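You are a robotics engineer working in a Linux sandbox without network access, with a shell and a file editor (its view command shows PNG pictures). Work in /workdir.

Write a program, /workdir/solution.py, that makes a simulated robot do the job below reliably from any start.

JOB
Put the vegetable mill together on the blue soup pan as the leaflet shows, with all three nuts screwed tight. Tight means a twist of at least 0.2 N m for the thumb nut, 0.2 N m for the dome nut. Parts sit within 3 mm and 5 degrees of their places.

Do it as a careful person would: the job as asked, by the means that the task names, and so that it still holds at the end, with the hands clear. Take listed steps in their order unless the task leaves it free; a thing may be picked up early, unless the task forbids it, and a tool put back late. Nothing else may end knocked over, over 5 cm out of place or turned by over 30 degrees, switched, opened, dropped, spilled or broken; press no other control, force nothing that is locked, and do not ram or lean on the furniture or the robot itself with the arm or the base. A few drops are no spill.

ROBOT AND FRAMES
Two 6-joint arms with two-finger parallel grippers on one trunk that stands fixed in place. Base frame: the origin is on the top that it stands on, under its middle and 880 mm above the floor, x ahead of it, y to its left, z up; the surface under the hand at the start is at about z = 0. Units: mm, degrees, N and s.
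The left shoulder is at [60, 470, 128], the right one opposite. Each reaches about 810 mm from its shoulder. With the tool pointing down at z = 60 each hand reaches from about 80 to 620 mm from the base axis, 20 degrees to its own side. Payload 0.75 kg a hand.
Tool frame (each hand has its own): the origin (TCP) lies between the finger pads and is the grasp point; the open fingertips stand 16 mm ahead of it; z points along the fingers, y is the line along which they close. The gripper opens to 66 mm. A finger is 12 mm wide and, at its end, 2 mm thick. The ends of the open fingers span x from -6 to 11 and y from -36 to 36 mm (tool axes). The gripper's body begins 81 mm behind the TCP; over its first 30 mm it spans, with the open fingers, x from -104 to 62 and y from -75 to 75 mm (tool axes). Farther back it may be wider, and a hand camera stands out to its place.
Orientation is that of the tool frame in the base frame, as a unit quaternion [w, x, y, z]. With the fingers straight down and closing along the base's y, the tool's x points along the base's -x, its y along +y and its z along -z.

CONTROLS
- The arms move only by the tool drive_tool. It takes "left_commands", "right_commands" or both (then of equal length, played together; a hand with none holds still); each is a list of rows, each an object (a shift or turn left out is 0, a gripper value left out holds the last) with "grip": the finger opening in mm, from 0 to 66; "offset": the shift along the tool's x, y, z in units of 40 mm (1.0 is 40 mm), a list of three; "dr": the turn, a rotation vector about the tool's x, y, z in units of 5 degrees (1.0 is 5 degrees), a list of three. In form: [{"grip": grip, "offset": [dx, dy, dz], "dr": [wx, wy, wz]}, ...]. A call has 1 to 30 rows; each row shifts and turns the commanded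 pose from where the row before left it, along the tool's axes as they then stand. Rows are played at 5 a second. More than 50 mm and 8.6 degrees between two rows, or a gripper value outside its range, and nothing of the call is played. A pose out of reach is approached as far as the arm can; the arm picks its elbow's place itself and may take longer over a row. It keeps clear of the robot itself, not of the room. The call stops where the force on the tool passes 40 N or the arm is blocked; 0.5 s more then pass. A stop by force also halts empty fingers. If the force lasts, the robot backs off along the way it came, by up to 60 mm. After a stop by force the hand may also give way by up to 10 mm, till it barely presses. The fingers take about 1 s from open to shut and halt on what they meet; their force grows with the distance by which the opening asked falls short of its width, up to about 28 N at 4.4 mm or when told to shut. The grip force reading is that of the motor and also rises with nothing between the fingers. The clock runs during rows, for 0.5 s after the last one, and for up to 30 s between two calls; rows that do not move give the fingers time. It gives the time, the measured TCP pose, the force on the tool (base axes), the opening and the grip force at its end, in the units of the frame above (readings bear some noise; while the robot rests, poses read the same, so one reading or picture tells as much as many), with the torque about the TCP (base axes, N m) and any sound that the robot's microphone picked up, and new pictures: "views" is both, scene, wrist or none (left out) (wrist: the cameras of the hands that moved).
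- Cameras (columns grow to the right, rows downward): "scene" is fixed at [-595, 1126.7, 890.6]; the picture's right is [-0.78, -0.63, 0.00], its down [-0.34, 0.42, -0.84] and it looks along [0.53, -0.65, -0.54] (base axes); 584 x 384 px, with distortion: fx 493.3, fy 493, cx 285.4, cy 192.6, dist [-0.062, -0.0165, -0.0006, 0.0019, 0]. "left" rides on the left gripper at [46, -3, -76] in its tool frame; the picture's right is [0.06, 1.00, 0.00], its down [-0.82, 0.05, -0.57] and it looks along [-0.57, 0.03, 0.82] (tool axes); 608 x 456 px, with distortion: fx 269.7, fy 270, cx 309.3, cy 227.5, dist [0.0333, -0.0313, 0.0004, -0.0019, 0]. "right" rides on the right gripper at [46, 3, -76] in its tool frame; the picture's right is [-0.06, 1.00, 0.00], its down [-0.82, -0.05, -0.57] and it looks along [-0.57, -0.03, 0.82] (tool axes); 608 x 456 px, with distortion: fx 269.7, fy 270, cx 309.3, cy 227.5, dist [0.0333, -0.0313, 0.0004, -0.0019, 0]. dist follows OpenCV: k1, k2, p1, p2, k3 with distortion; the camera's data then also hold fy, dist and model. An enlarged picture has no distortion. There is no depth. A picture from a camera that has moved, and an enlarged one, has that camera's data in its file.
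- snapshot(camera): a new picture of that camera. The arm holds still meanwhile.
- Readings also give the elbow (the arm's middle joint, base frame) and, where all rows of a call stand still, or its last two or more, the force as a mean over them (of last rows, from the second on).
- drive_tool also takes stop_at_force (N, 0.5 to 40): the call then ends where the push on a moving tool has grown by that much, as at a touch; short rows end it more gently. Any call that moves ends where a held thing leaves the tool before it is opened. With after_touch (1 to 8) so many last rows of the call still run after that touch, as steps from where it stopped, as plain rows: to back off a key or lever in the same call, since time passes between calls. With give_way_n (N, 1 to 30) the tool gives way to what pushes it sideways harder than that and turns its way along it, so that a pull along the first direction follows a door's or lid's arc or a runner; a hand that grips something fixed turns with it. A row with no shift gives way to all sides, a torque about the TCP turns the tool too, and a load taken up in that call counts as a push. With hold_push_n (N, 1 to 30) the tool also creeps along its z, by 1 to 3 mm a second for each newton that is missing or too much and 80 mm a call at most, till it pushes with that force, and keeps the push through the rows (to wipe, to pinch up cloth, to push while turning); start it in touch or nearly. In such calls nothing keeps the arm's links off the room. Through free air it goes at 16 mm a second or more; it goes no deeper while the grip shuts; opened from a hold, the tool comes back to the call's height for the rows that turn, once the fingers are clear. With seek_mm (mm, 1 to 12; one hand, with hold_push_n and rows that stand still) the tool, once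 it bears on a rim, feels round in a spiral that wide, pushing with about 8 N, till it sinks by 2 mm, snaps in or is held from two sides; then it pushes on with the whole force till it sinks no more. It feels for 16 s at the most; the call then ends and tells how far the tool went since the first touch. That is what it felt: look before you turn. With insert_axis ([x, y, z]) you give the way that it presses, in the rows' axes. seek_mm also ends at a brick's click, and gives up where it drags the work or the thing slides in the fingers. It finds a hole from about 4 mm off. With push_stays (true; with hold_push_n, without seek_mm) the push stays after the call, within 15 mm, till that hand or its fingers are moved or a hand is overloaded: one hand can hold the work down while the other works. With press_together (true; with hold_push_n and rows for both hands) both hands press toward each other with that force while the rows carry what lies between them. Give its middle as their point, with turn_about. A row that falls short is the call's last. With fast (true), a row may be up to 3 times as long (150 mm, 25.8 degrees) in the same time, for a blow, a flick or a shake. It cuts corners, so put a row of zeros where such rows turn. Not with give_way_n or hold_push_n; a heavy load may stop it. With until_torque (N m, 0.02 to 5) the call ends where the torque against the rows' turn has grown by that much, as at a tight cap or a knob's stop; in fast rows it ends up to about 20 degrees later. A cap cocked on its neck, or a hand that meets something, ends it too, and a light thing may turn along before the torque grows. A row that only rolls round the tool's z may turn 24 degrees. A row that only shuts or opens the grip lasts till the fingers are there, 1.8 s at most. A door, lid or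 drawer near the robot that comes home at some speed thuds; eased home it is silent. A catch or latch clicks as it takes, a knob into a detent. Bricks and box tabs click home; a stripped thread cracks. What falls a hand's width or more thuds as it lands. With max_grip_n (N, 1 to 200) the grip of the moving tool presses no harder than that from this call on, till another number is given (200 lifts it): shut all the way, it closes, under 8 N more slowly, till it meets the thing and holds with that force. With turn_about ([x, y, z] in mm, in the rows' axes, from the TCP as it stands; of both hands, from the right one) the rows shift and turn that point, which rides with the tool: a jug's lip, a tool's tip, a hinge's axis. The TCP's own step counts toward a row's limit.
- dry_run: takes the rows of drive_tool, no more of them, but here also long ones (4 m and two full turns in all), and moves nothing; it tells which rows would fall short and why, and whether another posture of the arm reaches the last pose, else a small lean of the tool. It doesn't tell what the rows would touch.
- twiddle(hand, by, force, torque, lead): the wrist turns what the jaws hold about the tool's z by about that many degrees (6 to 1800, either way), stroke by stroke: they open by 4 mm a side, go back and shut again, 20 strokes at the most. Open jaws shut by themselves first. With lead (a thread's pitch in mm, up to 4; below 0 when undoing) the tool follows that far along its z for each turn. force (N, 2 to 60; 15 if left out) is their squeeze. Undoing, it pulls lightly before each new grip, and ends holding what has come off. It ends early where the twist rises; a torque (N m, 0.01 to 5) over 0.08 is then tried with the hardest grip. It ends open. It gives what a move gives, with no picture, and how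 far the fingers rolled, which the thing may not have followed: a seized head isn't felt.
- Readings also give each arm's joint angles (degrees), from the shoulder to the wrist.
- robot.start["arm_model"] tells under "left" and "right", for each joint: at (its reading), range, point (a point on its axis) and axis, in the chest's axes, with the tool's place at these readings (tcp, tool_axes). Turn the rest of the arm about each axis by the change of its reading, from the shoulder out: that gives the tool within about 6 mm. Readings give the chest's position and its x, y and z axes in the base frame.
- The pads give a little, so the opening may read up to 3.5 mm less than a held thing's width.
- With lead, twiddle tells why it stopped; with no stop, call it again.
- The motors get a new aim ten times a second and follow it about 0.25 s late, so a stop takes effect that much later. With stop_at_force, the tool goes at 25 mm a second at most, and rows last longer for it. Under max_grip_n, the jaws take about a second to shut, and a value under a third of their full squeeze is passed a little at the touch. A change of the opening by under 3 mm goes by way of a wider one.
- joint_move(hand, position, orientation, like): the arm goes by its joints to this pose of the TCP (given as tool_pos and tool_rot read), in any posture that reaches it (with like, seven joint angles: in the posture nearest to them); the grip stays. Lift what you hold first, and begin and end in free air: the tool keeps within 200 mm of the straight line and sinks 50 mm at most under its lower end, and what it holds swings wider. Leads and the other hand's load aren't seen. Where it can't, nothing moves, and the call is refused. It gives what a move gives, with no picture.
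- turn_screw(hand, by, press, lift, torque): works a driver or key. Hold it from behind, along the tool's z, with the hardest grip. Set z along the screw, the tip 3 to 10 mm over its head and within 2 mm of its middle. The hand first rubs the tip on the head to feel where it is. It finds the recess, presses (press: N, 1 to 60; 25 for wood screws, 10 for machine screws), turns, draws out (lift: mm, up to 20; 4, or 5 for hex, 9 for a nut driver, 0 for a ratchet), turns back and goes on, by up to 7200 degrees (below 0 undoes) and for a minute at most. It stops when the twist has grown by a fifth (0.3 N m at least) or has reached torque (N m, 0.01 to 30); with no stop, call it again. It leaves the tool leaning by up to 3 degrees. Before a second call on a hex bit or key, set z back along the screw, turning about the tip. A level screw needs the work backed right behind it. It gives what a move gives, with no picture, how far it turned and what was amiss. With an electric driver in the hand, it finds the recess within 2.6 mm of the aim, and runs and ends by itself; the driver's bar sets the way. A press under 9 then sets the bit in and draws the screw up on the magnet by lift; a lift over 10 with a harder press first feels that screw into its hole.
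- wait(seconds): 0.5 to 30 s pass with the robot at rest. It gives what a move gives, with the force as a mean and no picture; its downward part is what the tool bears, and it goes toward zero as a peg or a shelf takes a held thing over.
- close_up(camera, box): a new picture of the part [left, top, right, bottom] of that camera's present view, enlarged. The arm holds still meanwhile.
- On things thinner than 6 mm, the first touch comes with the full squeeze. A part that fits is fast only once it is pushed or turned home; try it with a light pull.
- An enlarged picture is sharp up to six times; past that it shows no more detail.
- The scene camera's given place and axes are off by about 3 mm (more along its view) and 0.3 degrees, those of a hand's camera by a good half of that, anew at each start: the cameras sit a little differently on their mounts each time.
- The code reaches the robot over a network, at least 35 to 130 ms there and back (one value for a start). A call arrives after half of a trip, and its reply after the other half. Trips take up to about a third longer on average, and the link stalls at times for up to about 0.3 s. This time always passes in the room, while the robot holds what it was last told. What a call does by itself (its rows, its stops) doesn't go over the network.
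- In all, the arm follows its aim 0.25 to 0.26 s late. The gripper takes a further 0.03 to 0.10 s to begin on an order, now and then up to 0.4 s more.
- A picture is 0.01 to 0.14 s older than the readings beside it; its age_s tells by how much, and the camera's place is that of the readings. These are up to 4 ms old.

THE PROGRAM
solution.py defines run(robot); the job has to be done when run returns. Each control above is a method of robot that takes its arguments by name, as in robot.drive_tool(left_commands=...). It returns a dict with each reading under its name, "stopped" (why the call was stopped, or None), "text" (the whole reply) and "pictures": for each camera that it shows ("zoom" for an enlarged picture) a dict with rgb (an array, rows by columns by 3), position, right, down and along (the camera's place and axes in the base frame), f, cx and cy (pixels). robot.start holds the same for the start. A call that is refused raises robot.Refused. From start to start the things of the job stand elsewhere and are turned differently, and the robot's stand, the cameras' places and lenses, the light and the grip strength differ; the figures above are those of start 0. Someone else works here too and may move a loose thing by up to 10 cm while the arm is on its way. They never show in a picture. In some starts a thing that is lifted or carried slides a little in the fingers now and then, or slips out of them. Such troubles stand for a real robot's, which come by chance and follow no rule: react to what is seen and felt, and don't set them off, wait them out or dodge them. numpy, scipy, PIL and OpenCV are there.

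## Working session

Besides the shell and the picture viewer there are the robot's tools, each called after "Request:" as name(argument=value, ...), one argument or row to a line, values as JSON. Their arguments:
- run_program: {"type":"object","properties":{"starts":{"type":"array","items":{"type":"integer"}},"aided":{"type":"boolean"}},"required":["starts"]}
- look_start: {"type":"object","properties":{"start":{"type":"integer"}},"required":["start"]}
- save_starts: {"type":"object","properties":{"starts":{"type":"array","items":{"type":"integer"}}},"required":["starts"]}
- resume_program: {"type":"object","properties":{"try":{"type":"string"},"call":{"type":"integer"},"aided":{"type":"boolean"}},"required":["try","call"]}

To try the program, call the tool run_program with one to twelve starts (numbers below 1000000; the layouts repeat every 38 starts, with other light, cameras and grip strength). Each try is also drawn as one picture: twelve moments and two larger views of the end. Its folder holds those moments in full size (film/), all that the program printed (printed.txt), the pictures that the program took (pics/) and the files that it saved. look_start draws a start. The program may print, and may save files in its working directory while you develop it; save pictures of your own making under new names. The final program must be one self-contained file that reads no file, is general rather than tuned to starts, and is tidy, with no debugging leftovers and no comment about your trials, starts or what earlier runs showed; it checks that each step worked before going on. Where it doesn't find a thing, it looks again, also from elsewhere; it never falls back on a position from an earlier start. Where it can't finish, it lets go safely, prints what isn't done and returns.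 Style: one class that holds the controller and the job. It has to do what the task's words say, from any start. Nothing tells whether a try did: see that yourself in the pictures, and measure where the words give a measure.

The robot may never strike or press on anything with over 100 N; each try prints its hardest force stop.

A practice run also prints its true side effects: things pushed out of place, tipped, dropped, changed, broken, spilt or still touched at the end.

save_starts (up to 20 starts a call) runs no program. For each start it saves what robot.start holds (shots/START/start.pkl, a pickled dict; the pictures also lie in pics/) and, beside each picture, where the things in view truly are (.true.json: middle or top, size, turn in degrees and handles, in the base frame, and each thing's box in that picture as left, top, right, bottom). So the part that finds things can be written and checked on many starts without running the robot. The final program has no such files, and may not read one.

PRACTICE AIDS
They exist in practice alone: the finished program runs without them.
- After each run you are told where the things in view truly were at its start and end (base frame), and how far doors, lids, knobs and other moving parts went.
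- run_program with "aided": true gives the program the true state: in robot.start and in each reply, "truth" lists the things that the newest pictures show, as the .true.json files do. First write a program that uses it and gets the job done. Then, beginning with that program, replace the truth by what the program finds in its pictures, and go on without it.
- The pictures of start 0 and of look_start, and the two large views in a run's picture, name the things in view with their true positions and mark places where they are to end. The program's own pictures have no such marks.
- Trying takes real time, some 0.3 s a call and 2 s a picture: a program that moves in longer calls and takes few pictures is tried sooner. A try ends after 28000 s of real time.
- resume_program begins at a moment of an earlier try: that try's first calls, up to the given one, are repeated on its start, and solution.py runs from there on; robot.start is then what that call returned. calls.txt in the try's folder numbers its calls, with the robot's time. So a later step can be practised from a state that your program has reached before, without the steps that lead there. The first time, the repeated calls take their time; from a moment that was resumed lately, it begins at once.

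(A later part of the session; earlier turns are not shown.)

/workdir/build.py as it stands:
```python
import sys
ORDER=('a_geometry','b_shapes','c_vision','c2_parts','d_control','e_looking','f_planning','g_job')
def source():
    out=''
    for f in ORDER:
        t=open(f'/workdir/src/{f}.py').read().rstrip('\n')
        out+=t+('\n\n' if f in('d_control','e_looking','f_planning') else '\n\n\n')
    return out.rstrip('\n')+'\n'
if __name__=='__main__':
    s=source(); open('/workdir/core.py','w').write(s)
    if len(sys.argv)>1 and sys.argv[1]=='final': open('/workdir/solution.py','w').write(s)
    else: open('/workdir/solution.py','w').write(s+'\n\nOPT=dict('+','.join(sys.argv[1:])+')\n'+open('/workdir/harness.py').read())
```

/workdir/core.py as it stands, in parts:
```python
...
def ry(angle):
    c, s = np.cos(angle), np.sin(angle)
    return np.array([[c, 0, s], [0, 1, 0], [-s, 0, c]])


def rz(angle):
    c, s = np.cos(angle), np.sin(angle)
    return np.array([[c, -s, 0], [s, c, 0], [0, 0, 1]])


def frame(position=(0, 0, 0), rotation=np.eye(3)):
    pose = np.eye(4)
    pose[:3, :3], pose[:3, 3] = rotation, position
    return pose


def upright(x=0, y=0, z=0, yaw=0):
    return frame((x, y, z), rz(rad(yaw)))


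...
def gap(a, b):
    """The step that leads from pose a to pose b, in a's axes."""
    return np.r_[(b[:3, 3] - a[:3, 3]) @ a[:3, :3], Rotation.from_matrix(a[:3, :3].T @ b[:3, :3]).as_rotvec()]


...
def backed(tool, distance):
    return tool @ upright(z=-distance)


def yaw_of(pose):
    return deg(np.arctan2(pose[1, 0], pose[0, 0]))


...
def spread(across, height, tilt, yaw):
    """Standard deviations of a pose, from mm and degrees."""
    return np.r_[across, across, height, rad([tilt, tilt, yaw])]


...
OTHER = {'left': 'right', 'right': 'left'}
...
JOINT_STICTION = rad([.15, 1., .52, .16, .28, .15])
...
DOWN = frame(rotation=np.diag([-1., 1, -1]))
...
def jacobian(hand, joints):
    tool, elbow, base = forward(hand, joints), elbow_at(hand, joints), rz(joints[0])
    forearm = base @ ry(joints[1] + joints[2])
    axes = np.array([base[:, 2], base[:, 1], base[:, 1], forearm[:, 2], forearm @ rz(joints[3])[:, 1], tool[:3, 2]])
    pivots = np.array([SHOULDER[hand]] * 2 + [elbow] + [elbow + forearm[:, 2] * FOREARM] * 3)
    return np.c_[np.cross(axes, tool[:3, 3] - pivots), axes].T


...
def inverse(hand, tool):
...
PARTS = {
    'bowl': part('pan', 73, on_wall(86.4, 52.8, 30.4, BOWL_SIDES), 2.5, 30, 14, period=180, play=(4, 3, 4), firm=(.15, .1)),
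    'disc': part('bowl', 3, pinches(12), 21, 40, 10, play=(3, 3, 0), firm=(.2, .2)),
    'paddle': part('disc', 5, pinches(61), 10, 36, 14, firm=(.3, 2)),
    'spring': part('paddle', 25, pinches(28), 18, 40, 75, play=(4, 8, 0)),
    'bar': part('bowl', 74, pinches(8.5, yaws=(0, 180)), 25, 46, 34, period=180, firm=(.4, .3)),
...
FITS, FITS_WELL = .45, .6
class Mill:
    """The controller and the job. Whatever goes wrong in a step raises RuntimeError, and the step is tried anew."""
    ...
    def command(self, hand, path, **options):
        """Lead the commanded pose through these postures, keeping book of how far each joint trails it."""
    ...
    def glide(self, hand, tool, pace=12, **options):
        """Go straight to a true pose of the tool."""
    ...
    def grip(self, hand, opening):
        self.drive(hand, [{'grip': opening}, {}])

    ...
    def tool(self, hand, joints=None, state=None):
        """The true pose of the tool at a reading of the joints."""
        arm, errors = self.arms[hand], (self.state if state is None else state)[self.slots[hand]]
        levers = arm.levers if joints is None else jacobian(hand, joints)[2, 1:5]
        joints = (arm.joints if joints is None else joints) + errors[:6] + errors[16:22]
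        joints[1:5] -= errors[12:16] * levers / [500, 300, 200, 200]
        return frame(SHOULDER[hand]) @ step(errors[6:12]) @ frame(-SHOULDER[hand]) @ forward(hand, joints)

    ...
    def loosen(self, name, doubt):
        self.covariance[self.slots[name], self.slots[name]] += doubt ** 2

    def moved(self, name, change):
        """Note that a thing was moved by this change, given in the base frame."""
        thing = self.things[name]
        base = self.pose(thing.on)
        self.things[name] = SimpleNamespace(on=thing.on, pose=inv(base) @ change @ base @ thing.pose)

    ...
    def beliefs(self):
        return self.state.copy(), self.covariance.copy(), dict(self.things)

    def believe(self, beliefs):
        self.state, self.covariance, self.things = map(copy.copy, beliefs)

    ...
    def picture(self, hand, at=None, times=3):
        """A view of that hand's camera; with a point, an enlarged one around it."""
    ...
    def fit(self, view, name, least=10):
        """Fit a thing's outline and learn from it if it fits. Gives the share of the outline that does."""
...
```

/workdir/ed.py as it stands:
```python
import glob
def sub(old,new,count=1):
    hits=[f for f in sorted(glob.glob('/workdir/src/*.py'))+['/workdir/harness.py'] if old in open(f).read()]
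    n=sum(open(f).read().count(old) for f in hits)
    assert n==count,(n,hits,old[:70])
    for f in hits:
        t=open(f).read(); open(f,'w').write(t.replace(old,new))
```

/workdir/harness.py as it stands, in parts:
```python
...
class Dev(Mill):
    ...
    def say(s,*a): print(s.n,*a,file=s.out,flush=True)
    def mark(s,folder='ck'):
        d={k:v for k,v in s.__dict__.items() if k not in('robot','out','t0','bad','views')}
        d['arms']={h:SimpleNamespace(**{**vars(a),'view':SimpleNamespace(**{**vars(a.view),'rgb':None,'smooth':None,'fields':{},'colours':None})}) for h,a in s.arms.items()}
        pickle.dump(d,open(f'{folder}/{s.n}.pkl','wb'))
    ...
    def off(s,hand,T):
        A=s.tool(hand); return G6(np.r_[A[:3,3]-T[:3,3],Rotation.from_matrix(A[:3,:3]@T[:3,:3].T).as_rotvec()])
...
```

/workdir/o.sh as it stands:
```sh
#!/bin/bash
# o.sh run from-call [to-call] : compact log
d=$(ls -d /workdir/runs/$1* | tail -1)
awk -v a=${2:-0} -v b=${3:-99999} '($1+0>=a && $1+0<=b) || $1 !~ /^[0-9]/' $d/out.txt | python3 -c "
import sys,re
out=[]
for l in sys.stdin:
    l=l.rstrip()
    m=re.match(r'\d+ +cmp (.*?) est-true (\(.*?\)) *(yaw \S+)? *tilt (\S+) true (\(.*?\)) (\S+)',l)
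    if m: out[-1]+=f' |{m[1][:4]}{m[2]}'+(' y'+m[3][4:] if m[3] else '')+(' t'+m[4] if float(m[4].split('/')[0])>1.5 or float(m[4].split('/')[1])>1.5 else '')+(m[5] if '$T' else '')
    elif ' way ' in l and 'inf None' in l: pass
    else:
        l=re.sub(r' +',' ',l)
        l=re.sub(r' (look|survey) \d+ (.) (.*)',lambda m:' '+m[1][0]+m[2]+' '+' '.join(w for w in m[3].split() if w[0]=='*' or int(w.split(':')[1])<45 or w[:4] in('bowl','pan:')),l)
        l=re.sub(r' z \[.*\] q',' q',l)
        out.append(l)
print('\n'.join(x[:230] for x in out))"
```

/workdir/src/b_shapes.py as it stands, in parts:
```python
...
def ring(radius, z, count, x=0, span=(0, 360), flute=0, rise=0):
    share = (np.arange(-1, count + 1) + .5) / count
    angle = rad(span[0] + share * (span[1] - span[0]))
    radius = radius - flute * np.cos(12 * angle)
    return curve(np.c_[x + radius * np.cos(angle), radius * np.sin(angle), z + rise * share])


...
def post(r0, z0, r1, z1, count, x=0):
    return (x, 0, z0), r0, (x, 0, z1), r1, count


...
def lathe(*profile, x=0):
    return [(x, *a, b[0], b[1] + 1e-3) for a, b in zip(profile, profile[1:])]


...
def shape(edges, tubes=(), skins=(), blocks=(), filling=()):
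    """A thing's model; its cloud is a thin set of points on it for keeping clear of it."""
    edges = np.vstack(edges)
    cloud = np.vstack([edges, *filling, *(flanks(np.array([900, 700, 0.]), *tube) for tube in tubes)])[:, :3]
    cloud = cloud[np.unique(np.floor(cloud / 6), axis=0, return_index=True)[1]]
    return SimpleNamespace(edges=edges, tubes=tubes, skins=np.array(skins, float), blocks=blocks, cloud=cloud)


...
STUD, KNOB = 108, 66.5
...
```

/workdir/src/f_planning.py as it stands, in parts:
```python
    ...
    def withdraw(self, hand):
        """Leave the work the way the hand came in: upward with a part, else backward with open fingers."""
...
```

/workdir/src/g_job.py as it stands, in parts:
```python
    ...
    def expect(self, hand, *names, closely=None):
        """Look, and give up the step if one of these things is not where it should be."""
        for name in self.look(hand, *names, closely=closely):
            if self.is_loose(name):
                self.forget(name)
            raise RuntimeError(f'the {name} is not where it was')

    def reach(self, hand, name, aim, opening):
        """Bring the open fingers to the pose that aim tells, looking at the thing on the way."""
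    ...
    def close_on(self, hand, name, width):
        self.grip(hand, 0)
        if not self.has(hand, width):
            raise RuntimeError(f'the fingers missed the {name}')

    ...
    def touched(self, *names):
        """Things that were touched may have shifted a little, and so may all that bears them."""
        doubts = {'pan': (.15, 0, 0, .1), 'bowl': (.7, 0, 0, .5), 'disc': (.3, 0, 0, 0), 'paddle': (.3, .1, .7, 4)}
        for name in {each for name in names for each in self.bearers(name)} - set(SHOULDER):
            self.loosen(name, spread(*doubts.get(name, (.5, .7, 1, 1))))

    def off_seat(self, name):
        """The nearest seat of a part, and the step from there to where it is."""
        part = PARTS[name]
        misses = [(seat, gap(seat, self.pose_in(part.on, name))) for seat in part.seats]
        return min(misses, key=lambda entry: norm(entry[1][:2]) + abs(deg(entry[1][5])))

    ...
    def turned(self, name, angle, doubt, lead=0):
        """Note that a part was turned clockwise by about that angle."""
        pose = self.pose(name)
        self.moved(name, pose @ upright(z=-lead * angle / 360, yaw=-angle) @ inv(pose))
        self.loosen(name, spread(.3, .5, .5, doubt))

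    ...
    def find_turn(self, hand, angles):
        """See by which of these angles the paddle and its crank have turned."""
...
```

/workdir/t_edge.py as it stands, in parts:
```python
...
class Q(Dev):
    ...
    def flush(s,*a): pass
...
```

View /workdir/v/s1.png

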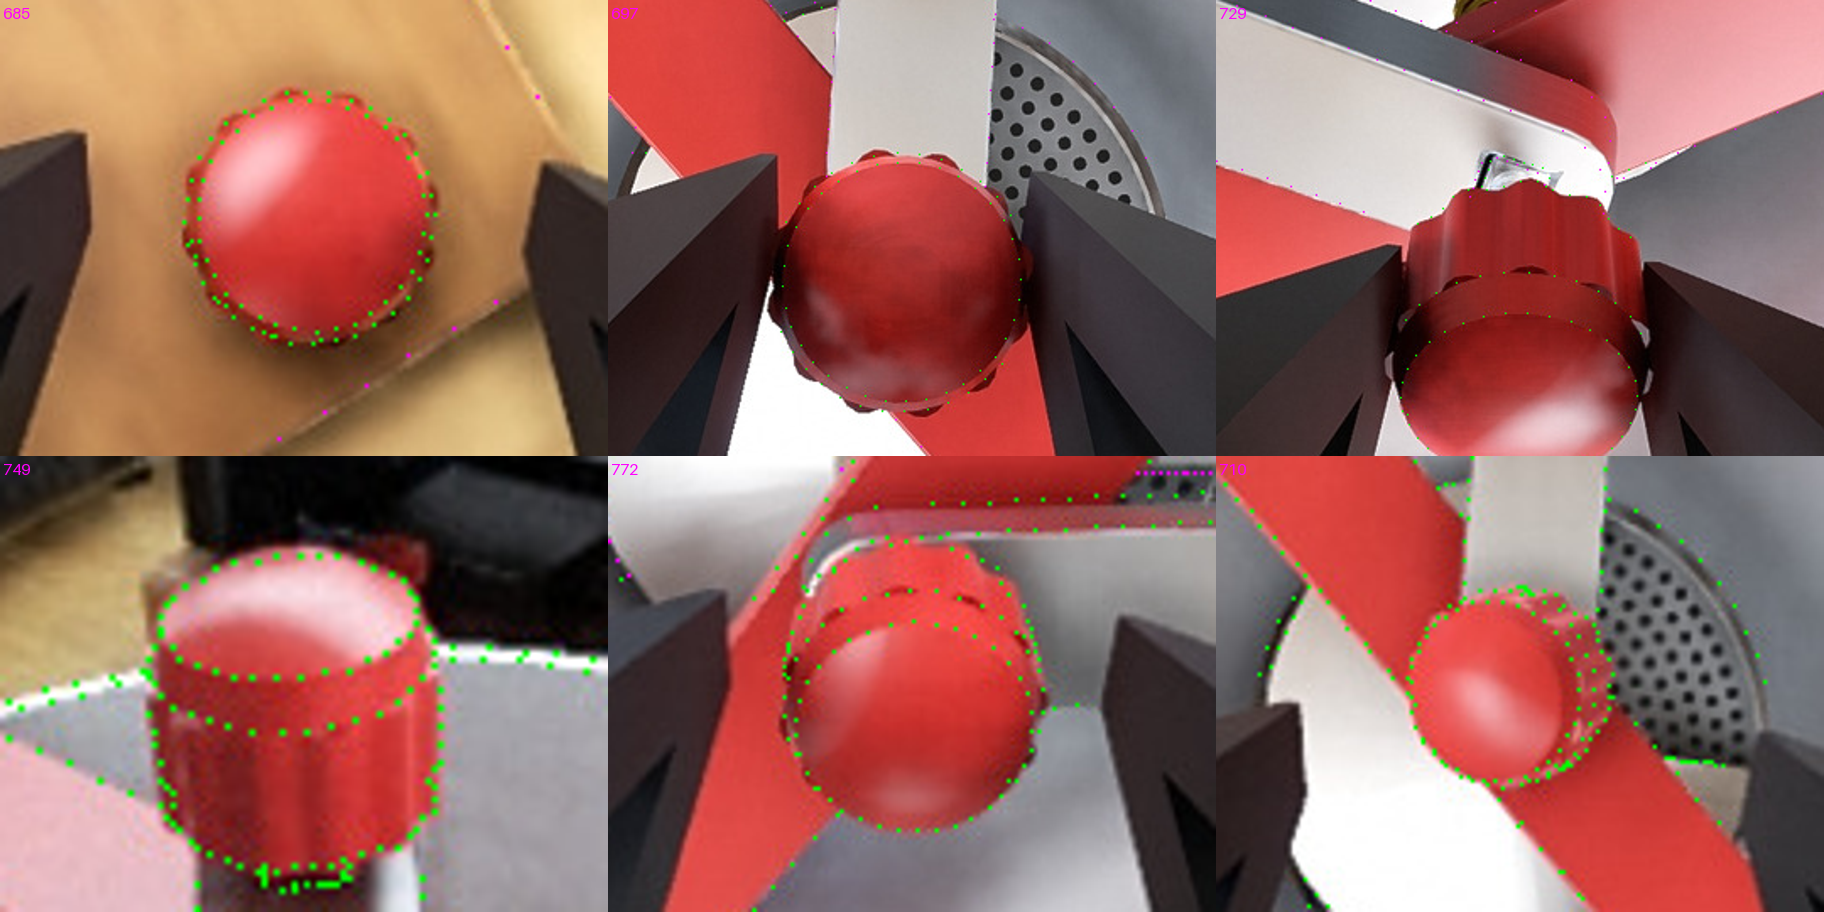

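```bash
cd /workdir && python3 - <<'E'
from ed import sub
sub("""    'dome': shape([ring(12.5, 2.7, 48, flute=.4), ring(12.4, 15.8, 36), ring(11, 19.6, 36)], [post(12.8, 4, 12.8, 14, 5)],
                  lathe((12, 2.7), (12, 14.8), (10.7, 19.3), (0, 19.3))),""",
"""    'dome': shape([ring(12.5, .4, 48, flute=.4), ring(12.4, 13.5, 36), ring(11, 17.3, 36)], [post(12.8, 2, 12.8, 12, 5)],
                  lathe((12, .4), (12, 12.5), (10.7, 17), (0, 17)), filling=[ring(4, 20, 4)]),""")
# creep
sub("""        before, start = arm.joints, inverse(hand, arm.command)
        last, lag = start, arm.lag
""","""        start = inverse(hand, arm.command)
        last, lag, before, idle = start, arm.lag, arm.joints, start - arm.lag - arm.joints
""")
sub("""        stuck = np.clip(arm.lag + last - start - (arm.joints - before), -JOINT_STICTION, JOINT_STICTION)
""","""        stuck = np.clip(last - idle - arm.joints, -JOINT_STICTION, JOINT_STICTION)
""")
sub("""        start = inverse(hand, arm.command)
        last, lag, before, idle = start, arm.lag, arm.joints, start - arm.lag - arm.joints
""","""        last, lag, before = inverse(hand, arm.command), arm.lag, arm.joints
        sag = last - before - lag
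""")
sub("last - idle - arm.joints","last - sag - arm.joints")
sub("""        arm.lag = np.r_[arm.lag[:5], np.sign(angle) * JOINT_STICTION[5]]
""","")
sub("""        \"\"\"A moving arm forgets its play.\"\"\"""","""        \"\"\"A moving arm forgets its play, and a resting one creeps on toward its command.\"\"\"""")
sub("""        arm.joints, arm.levers = joints, jacobian(hand, joints)[2, 1:5]""","""        arm.lag = np.clip(arm.lag + arm.joints - joints, -JOINT_STICTION, JOINT_STICTION)
        arm.joints, arm.levers = joints, jacobian(hand, joints)[2, 1:5]""")
sub("""    def nudge(self, hand, shift):""","""    def keep_post(self, hand):
        \"\"\"Bring a waiting hand back if it has crept away, and take the pull off its joints.\"\"\"
        arm = self.arms[hand]
        if arm.post is not None:
            if norm(gap(self.tool(hand), arm.post)[:3]) > 3:
                self.glide(hand, arm.post)
            self.command(hand, [inverse(hand, arm.command) - arm.lag])

    def nudge(self, hand, shift):""")
sub("parked=False, way_out=0,\n                wide=66,","parked=False, post=None,\n                way_out=0, wide=66,")
sub("""        if not self.arms[OTHER[hand]].parked:
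""","""        if not self.arms[OTHER[hand]].parked and self.arms[OTHER[hand]].post is None:
""")
sub("""        arm.way_out = 0
""","""        arm.way_out, arm.post = 0, None
""")
sub("""        self.reach(hand, 'crank', lambda: upright(*self.pose('paddle')[:3, 3], yaw_of(self.pose('crank'))) @ grasp, 56)
        self.grip(hand, 27)
        self.arms[hand].parked = True
""","""
        def aim():
            return upright(*self.pose('paddle')[:3, 3], yaw_of(self.pose('crank'))) @ grasp

        self.reach(hand, 'crank', aim, 56)
        self.arms[hand].post = aim()
        self.keep_post(hand)
        self.grip(hand, 27)
""")
sub("""key=lambda entry: entry[1].parked):""","""key=lambda entry: entry[1].post is not None):""")
sub("""        for _ in range(14):
            self.close_on(hand, name, PARTS[name].width)""","""        for _ in range(14):
            self.keep_post(OTHER[hand])
            self.close_on(hand, name, PARTS[name].width)""")
sub("""            self.touched(PARTS[name].on)
""","""            self.touched(*watched)
""")
sub("""        arm, idle = self.arms[hand], [.06]
""","""        arm, idle, watched = self.arms[hand], [.06], ('bowl', 'crank')[:1 + (name == 'dome')]
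        others = self.pose(watched[-1])
""")
sub("""            self.expect(hand, name, 'bowl')
""","""            self.expect(hand, name, *watched)
""")
sub("""            if tight or norm(self.off_seat('bowl')[1][:2]) > 5:
""","""            if tight or norm(self.off_seat('bowl')[1][:2]) > 5 or abs(deg(gap(others, self.pose(watched[-1]))[5])) > 25:
""")
sub("""    def find_turn(self, hand, angles):
        \"\"\"See by which of these angles the paddle and its crank have turned.\"\"\"
        view, before, best = self.picture(hand), self.beliefs(), (2 * FITS, None)
        for angle in angles:
            self.turned('paddle', angle, 8)
            best = max(best, (self.fit(view, 'crank', 25) + self.fit(view, 'paddle'), self.beliefs()),
                       key=lambda option: option[0])
            self.believe(before)
        if best[1] is None:
            raise RuntimeError('the crank is not to be seen')
        self.believe(best[1])

""","")
sub("""    def turned(self, name, angle, doubt, lead=0):
        \"\"\"Note that a part was turned clockwise by about that angle.\"\"\"
        pose = self.pose(name)
        self.moved(name, pose @ upright(z=-lead * angle / 360, yaw=-angle) @ inv(pose))
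        self.loosen(name, spread(.3, .5, .5, doubt))

""","")
sub("""    def forget(self, name):""","""    def turned(self, name, angle, doubt, lead=0):
        \"\"\"Note that a part was turned clockwise by about that angle.\"\"\"
        pose = self.pose(name)
        self.moved(name, pose @ upright(z=-lead * angle / 360, yaw=-angle) @ inv(pose))
        self.loosen(name, spread(.3, .5, .5, doubt))

    def forget(self, name):""")
sub("""    def look(self, hand, *names, closely=None):""","""    def find_turn(self, view):
        \"\"\"See how the paddle and its crank have turned.\"\"\"
        before, best = self.beliefs(), (2 * FITS, self.beliefs())
        for angle in range(0, 360, 15):
            self.turned('paddle', angle, 8)
            self.loosen('crank', spread(.5, .5, 3, 1))
            quality = self.fit(view, 'crank', 25) + self.fit(view, 'paddle')
            best = max(best, (quality, self.beliefs()), key=lambda option: option[0])
            self.believe(before)
            if angle == 0 and quality > 2.3 * FITS_WELL:
                break
        self.believe(best[1])

    def look(self, hand, *names, closely=None):""")
sub("""        view = self.picture(hand)
        counts = {""","""        view = self.picture(hand)
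        if 'crank' in names and 'crank' in self.done:
            self.find_turn(view)
        counts = {""")
sub("""            self.touched('dome')
            self.withdraw(hand)
            self.find_turn(hand, np.arange(angle, -15, -15))
""","""            self.turned('paddle', angle, 5)
            self.touched('dome')
            self.withdraw(hand)
            self.expect(hand, 'crank')
""")
sub("""    def find_turn(s,hand,angles):
        s.job=('find_turn',(hand,angles),{}); s.mark('r')
        try: Mill.find_turn(s,hand,angles)
        finally: s.flush('turn',['crank'])
""","""    def keep_post(s,hand):
        a=s.arms[hand]
        if a.post is not None: o=s.off(hand,a.post); Mill.keep_post(s,hand); s.say('  post',o,s.off(hand,a.post))
""")
sub("""STRADDLES = [((skew / 15) ** 2 + (12 - dip) / 8,
              frame((KNOB, 0, 114), rz(rad(180 + skew)) @ ry(rad(dip - 90))) @ backed(DOWN, 5) @ upright(yaw=180))
             for skew in (0, 12, -12, 24, -24) for dip in (12, 4)]""","""STRADDLES = [((skew / 15) ** 2 + (12 - dip) / 8,
              frame((KNOB, 0, 110), rz(rad(180 + skew)) @ ry(rad(dip - 90))) @ backed(DOWN, 3) @ upright(yaw=180))
             for skew in (0, 12, -12, 24, -24) for dip in (12, 4)]""")
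sub("""            for a in s.arms.values(): a.view.rgb=a.view.smooth=None
""","""            for a in s.arms.values(): a.view.rgb=a.view.smooth=None; a.__dict__.setdefault('post',None)
""")
E
ls runs/033_start0/ck; python3 build.py bad=3 "ck='runs/033_start0/ck/678.pkl'"; head -3 runs/033_start0/calls.txt; tail -1 runs/033_start0/calls.txt
```

```text
633.pkl
678.pkl
880.pkl
884.pkl
887.pkl
1 1.6 s drive_tool
2 3.2 s drive_tool
3 4.4 s drive_tool
890 1219.2 s snapshot
```

```bash
cd /workdir && grep -n "^OPT" solution.py
```

```text
1708:OPT=dict(bad=3,ck='runs/033_start0/ck/678.pkl')
```

Request:
resume_program(
  try="033_start0",
  call=678,
  aided=true,
)

```text
start 0: the program ran to its end; ended at 1284 s after 282 calls; force stops 0; side effects: none; picture: runs/034_start0/film.png
truly, at the start (base frame, mm): enamel soup pan middle [360.0, 220.0, 43.0], turned -90.0 degrees; mill bowl middle [313.0, 549.0, 47.0], turned -154.0 degrees; sieve disc middle [288.0, 20.0, 18.0], turned 90.0 degrees; mill paddle middle [432.0, 20.0, 62.0], turned 90.0 degrees; mill spring middle [475.0, -138.0, 29.0], turned 90.0 degrees; cross bar middle [360.0, -83.0, 25.0], turned 0.0 degrees; mill crank middle [88.0, -71.0, 25.0], turned -55.0 degrees; thumb nut middle [428.0, -138.0, 17.0], turned 90.0 degrees; thumb nut middle [380.0, -138.0, 17.0], turned 90.0 degrees; dome nut middle [242.0, -132.0, 19.0], turned -36.0 degrees; mill parts board middle [360.0, -38.0, 13.0], turned -90.0 degrees; switch middle [552.0, -232.0, 22.0], turned to -7.0 degrees (shut -7.0, open 7.0); vegetable mill leaflet middle [322.0, -421.0, 133.0], turned -96.0 degrees; lid middle [669.0, -220.0, 120.0], turned to -0.0 degrees (shut 0.0, open 88.0); switch middle [614.0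, 242.0, 20.0], turned to -7.0 degrees (shut -7.0, open 7.0); reamer middle [670.0, 40.0, 171.0], turned to 0.0 degrees (shut 0.0, open 90.0)
truly, at the end (base frame, mm): enamel soup pan middle [361.0, 218.0, 43.0], turned -90.0 degrees; mill bowl middle [404.0, 218.0, 120.0], turned 89.0 degrees; sieve disc middle [360.0, 221.0, 85.0], turned 116.0 degrees; mill paddle middle [360.0, 221.0, 131.0], turned 77.0 degrees; cross bar middle [360.0, 220.0, 151.0], turned 88.0 degrees; mill crank middle [364.0, 254.0, 183.0], turned 83.0 degrees; thumb nut middle [363.0, 327.0, 163.0], turned -57.0 degrees; dome nut middle [360.0, 221.0, 180.0], turned 179.0 degrees; vegetable mill leaflet middle [322.0, -421.0, 133.0], turned -96.0 degrees; fourth upper bench drawer from the left middle [163.0, -401.0, -126.0], slid to 0.0 (shut 0.0, open 405.0)
truly, parts that move: switch turns from -7 (shut) to 7 (open) degrees: -7 at the start, -7 to -7 on the way, -7 at the end; lid turns from 0 (shut) to 88 (open) degrees: -0 at the start, -0 to -0 on the way, -0 at the end; switch turns from -7 (shut) to 7 (open) degrees: -7 at the start, -7 to -7 on the way, -7 at the end; reamer turns from 0 (shut) to 90 (open) degrees: 0 at the start, 0 to 0 on the way, 0 at the end; switch turns from -7 (shut) to 7 (open) degrees: -7 at the start, -7 to -7 on the way, -7 at the end; sandwich press switch turns from -7 (shut) to 7 (open) degrees: -7 at the start, -7 to -7 on the way, -7 at the end; second upper bench drawer from the left slides from 0 (shut) to 405 (open) mm: 0 at the start, 0 to 0 on the way, 0 at the end; third upper bench drawer from the left slides from 0 (shut) to 405 (open) mm: 0 at the start, 0 to 0 on the way, 0 at the end
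Setback: the dome does not go home.
Setback: the dome does not go home.
```

```bash
cd /workdir; ./o.sh 034 | grep -v " settle \| route \| way " | cut -c1-220 | tail -120
```

```text
759 ll bowl:74 *dome:62 |dome(5.0 2.1 1.4) t1.9/1
761 ll bowl:74 *dome:60 |dome(5.1 2.2 1.4) t1.9/1
763 ll bowl:71 *dome:62 |dome(5.1 2.2 1.4) t1.8/1
770 post (-0.8 -0.4 3.0 0.3 0.2 0.3) (0.0 0.2 7.7 0.9 0.1 -0.1)
771 closed dome 24.3
772 roll 320 q 159 twist 0.05
775 ll *cran:67 *bowl:76 *dome:60 |dome(5.0 2.7 1.7) t2.2/1 |bowl(3.8 1.9 1.1) y0 |cran(4.9 5.7 10.6) y0 t7.3/8
775 seated dome True (-0.4 -0.9 6.3 -0.4 0.6 3.4)
781 post (-0.6 -0.6 7.5 0.8 0.0 -0.1) (-1.3 -1.6 2.9 -0.4 -0.2 0.1)
782 closed dome 24.8
783 roll 320 q 159 twist 0.03
786 ll *cran:68 *bowl:70 *dome:64 |dome(4.4 2.4 0.8) t1.8/1 |bowl(3.4 2.6 1.1) y-0 |cran(4.9 6.2 10.5) y-0 t7.2/8
786 seated dome True (-1.1 -0.0 5.4 0.5 0.4 7.2)
790 post (-2.6 -0.7 6.5 0.2 -0.2 0.1) (0.4 1.2 6.8 0.7 -0.1 0.1)
791 closed dome 24.8
792 roll 320 q 159 twist 0.05
795 ll *cran:67 *bowl:70 *dome:69 |dome(4.8 1.6 0.8) |bowl(4.6 2.5 1.1) y-1 |cran(5.5 5.4 9.9) y0 t6.3/8
795 seated dome True (-0.7 0.7 4.4 0.0 -0.6 5.9)
799 post (0.4 1.7 7.8 0.9 -0.1 0.2) (0.5 -1.2 0.5 0.0 -0.1 -0.2)
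800 closed dome 24.8
801 roll 320 q 159 twist 0.03
804 ll *cran:69 *bowl:70 *dome:69 |dome(3.5 1.7 0.7) |bowl(3.4 2.6 1.1) y-1 |cran(4.4 5.7 10.8) y-0 t7.8/8
804 seated dome True (0.0 1.1 3.4 -0.9 -0.5 4.4)
808 post (0.8 -1.8 0.2 0.0 -0.1 -0.2) (0.8 -1.8 0.3 0.0 0.0 -0.2)
809 closed dome 24.8
810 roll 320 q 160 twist 0.04
813 ll *cran:68 *bowl:71 *dome:70 |dome(4.7 2.2 0.8) |bowl(5.0 1.7 1.1) y-1 |cran(6.4 4.0 10.0) y-0 t6.2/6
813 seated dome True (1.0 0.8 2.5 -0.5 0.4 -1.2)
818 post (1.1 -1.5 1.2 0.2 -0.0 -0.2) (1.2 -1.7 1.0 0.1 -0.0 -0.1)
819 closed dome 24.8
820 roll 320 q 159 twist 0.05
823 ll *cran:69 *bowl:73 *dome:68 |dome(4.5 2.3 1.0) |bowl(4.6 1.8 1.1) y0 |cran(5.1 3.7 4.9) y-1 t3.2/2
823 seated dome True (1.2 -0.4 1.6 -0.1 0.8 -2.6)
827 post (1.2 -1.1 2.4 0.3 -0.1 -0.1) (1.2 -1.1 2.3 0.2 -0.0 -0.2)
828 closed dome 24.3
829 TEXT left joints allow a turn about the tool's z of: [50.0, -300.0] | stopped in row 26 (left hand): the torque grew by the amount asked; the commanded pose is now the measured one
829 roll 321 stop q 126 twist -0.00
830 roll 4 q 129 twist 0.02
831 roll 4 q 133 twist 0.18
832 roll 4 q 137 twist 0.12
833 roll 4 q 141 twist 0.17
834 roll 4 q 145 twist 0.18
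835 roll 4 q 149 twist 0.15
836 roll 4 q 153 twist 0.22
837 roll 4 q 157 twist 0.16
838 roll 4 q 161 twist 0.18
839 roll 4 q 165 twist 0.19
842 ll *cran:67 *bowl:73 *dome:69 |dome(4.4 2.7 1.1) |bowl(4.3 2.5 1.1) y0 |cran(4.3 3.1 2.2) y-1
842 seated dome True (0.5 -1.0 0.9 0.5 0.9 -7.5)
845 post (-1.1 0.3 2.7 0.5 0.0 0.0) (-1.0 0.3 2.7 0.5 0.0 0.0)
846 closed dome 23.1
847 TEXT left joints allow a turn about the tool's z of: [330.0, -10.0] | stopped in row 3 (left hand): the torque grew by the amount asked; the commanded pose is now the measured one
847 roll 320 stop q -156 twist -0.16
848 roll 4 q -154 twist 0.01
849 roll 4 q -150 twist 0.05
850 roll 4 q -146 twist 0.20
851 roll 4 q -143 twist 0.25
852 roll 4 q -138 twist 0.21
853 roll 4 q -135 twist 0.24
854 roll 4 q -131 twist 0.28
855 roll 4 q -127 twist 0.28
856 roll 4 q -123 twist 0.32
857 roll 4 q -119 twist 0.28
858 roll 4 q -115 twist 0.27
859 roll 4 q -111 twist 0.31
860 roll 4 q -107 twist 0.33
861 roll 4 q -103 twist 0.32
862 roll 4 q -99 twist 0.34
863 roll 4 q -95 twist 0.36
864 roll 2 q -93 twist 0.37
866 ll *cran:80 *bowl:74 *dome:69 bar:9 |dome(4.1 3.6 1.4) t1.5/2 |bowl(3.4 3.6 1.0) y-7 |cran(4.5 3.6 3.4) y-1 t1.9/2
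866 seated dome True (1.1 0.5 1.2 -0.5 0.9 -1.6)
871 STEP align_crank try 0 clock 1158 cpu 14
876 ll bowl:73 bar:13 *dome:64 |dome(4.2 3.4 1.6) t1.4/2
878 ll bowl:71 bar:14 *dome:62 |dome(4.2 3.3 1.5) t1.3/2
880 ll bowl:72 *dome:67 bar:13 |dome(4.3 3.2 1.5) t1.3/2
886 closed dome 24.5
887 roll 125 q -36 twist 0.00
890 ll *cran:75 bowl:47 nut1:15 bar:17 nut2:11 |cran(3.8 1.8 1.5) y-0
893 ll bowl:66 *dome:67 bar:21 |dome(4.0 1.9 2.0)
895 ll bowl:71 *dome:71 bar:18 |dome(4.0 1.9 1.8)
897 ll bowl:74 *dome:69 bar:17 |dome(4.0 1.9 1.6)
903 closed dome 23.1
904 roll 8 q -153 twist 0.06
907 ll *cran:65 bowl:63 bar:19 |cran(3.9 2.5 1.3) y0
907 STEP centre_bowl try 0 clock 1204 cpu 16
911 ll *bowl:73 *pan:73 leaf:41 bar:31
911 ll *bowl:86 *pan:80 |bowl(4.2 2.4 1.0) y-8 |pan(3.3 1.5 0.2) y0
915 ll *bowl:66 cran:28 *pan:63
915 ll *bowl:72 *pan:66 |bowl(4.5 1.7 0.4) y-1 |pan(3.1 1.3 -0.0) y-1
920 lr *bowl:62 cran:30 *pan:63
920 lr *bowl:79 *pan:64 |bowl(4.1 1.8 0.5) y-1 |pan(3.1 0.9 -0.3) y-0
920 SLIDE bowl (-0.8 -1.3 0.8 0.1 -0.2 3.5)
924 ll bowl:71 leaf:0 *bar:87 |bar(4.9 1.6 0.1) y-0
926 ll bowl:75 leaf:0 *bar:86 |bar(4.9 1.7 0.2) y-0
928 ll bowl:81 leaf:0 *bar:92 |bar(5.0 1.7 0.2) y-0
934 closed bar 25.2
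935 ll *bowl:82 |bowl(4.2 1.5 0.8) y-1
937 ll *bowl:83 leaf:31 |bowl(4.4 1.3 0.8) y-1
939 ll *bowl:84 leaf:29 |bowl(4.3 0.4 0.8) y-0
941 ll *bowl:85 leaf:42 boar:0 |bowl(4.2 0.8 0.9) y-1
944 ll *bowl:66 leaf:29 |bowl(4.6 1.8 0.9) y-1
944 SLID bowl (0.2 -0.4 1.0 -0.0 -0.3 -0.5)
948 ll *bowl:74 *pan:75 leaf:14
948 ll *bowl:81 *pan:68 |bowl(4.5 2.3 0.8) y-1 |pan(2.7 1.9 -0.1) y-1
953 lr *bowl:63 cran:43 *pan:62 nut2:37
953 lr *bowl:76 *pan:68 |bowl(4.6 2.1 0.8) y0 |pan(3.4 1.0 -0.3) y-0
958 ll *bowl:71 cran:33 *pan:66
958 ll *bowl:74 *pan:62 |bowl(5.2 1.0 1.8) y-0 |pan(4.4 0.6 0.8) y-0
958 STEP leave try 0 clock 1279 cpu 26
960 END clock 1284 cpu 26
 bowl (0.8 0.3 1.0 0.2 -0.1 -0.8)
 disc (0.2 0.4 -0.1 0.0 0.4 -2.8)
 paddle (0.3 -0.2 -1.3 -1.1 1.0 -2.3)
 spring (-0.4 -0.1 0.4 -0.2 0.1 0.6)
 bar (0.9 -0.1 -0.5 -0.9 -0.2 -0.2)
 nut 1 (0.1 0.1 -0.2 -0.1 -0.0 5.6)
 nut 2 (-0.4 -0.1 -0.2 -0.3 0.8 4.4)
 crank (-0.8 -0.8 -0.1 0.9 -1.5 6.3)
 dome (-0.4 1.3 1.2 -0.4 -1.3 -2.4)
```

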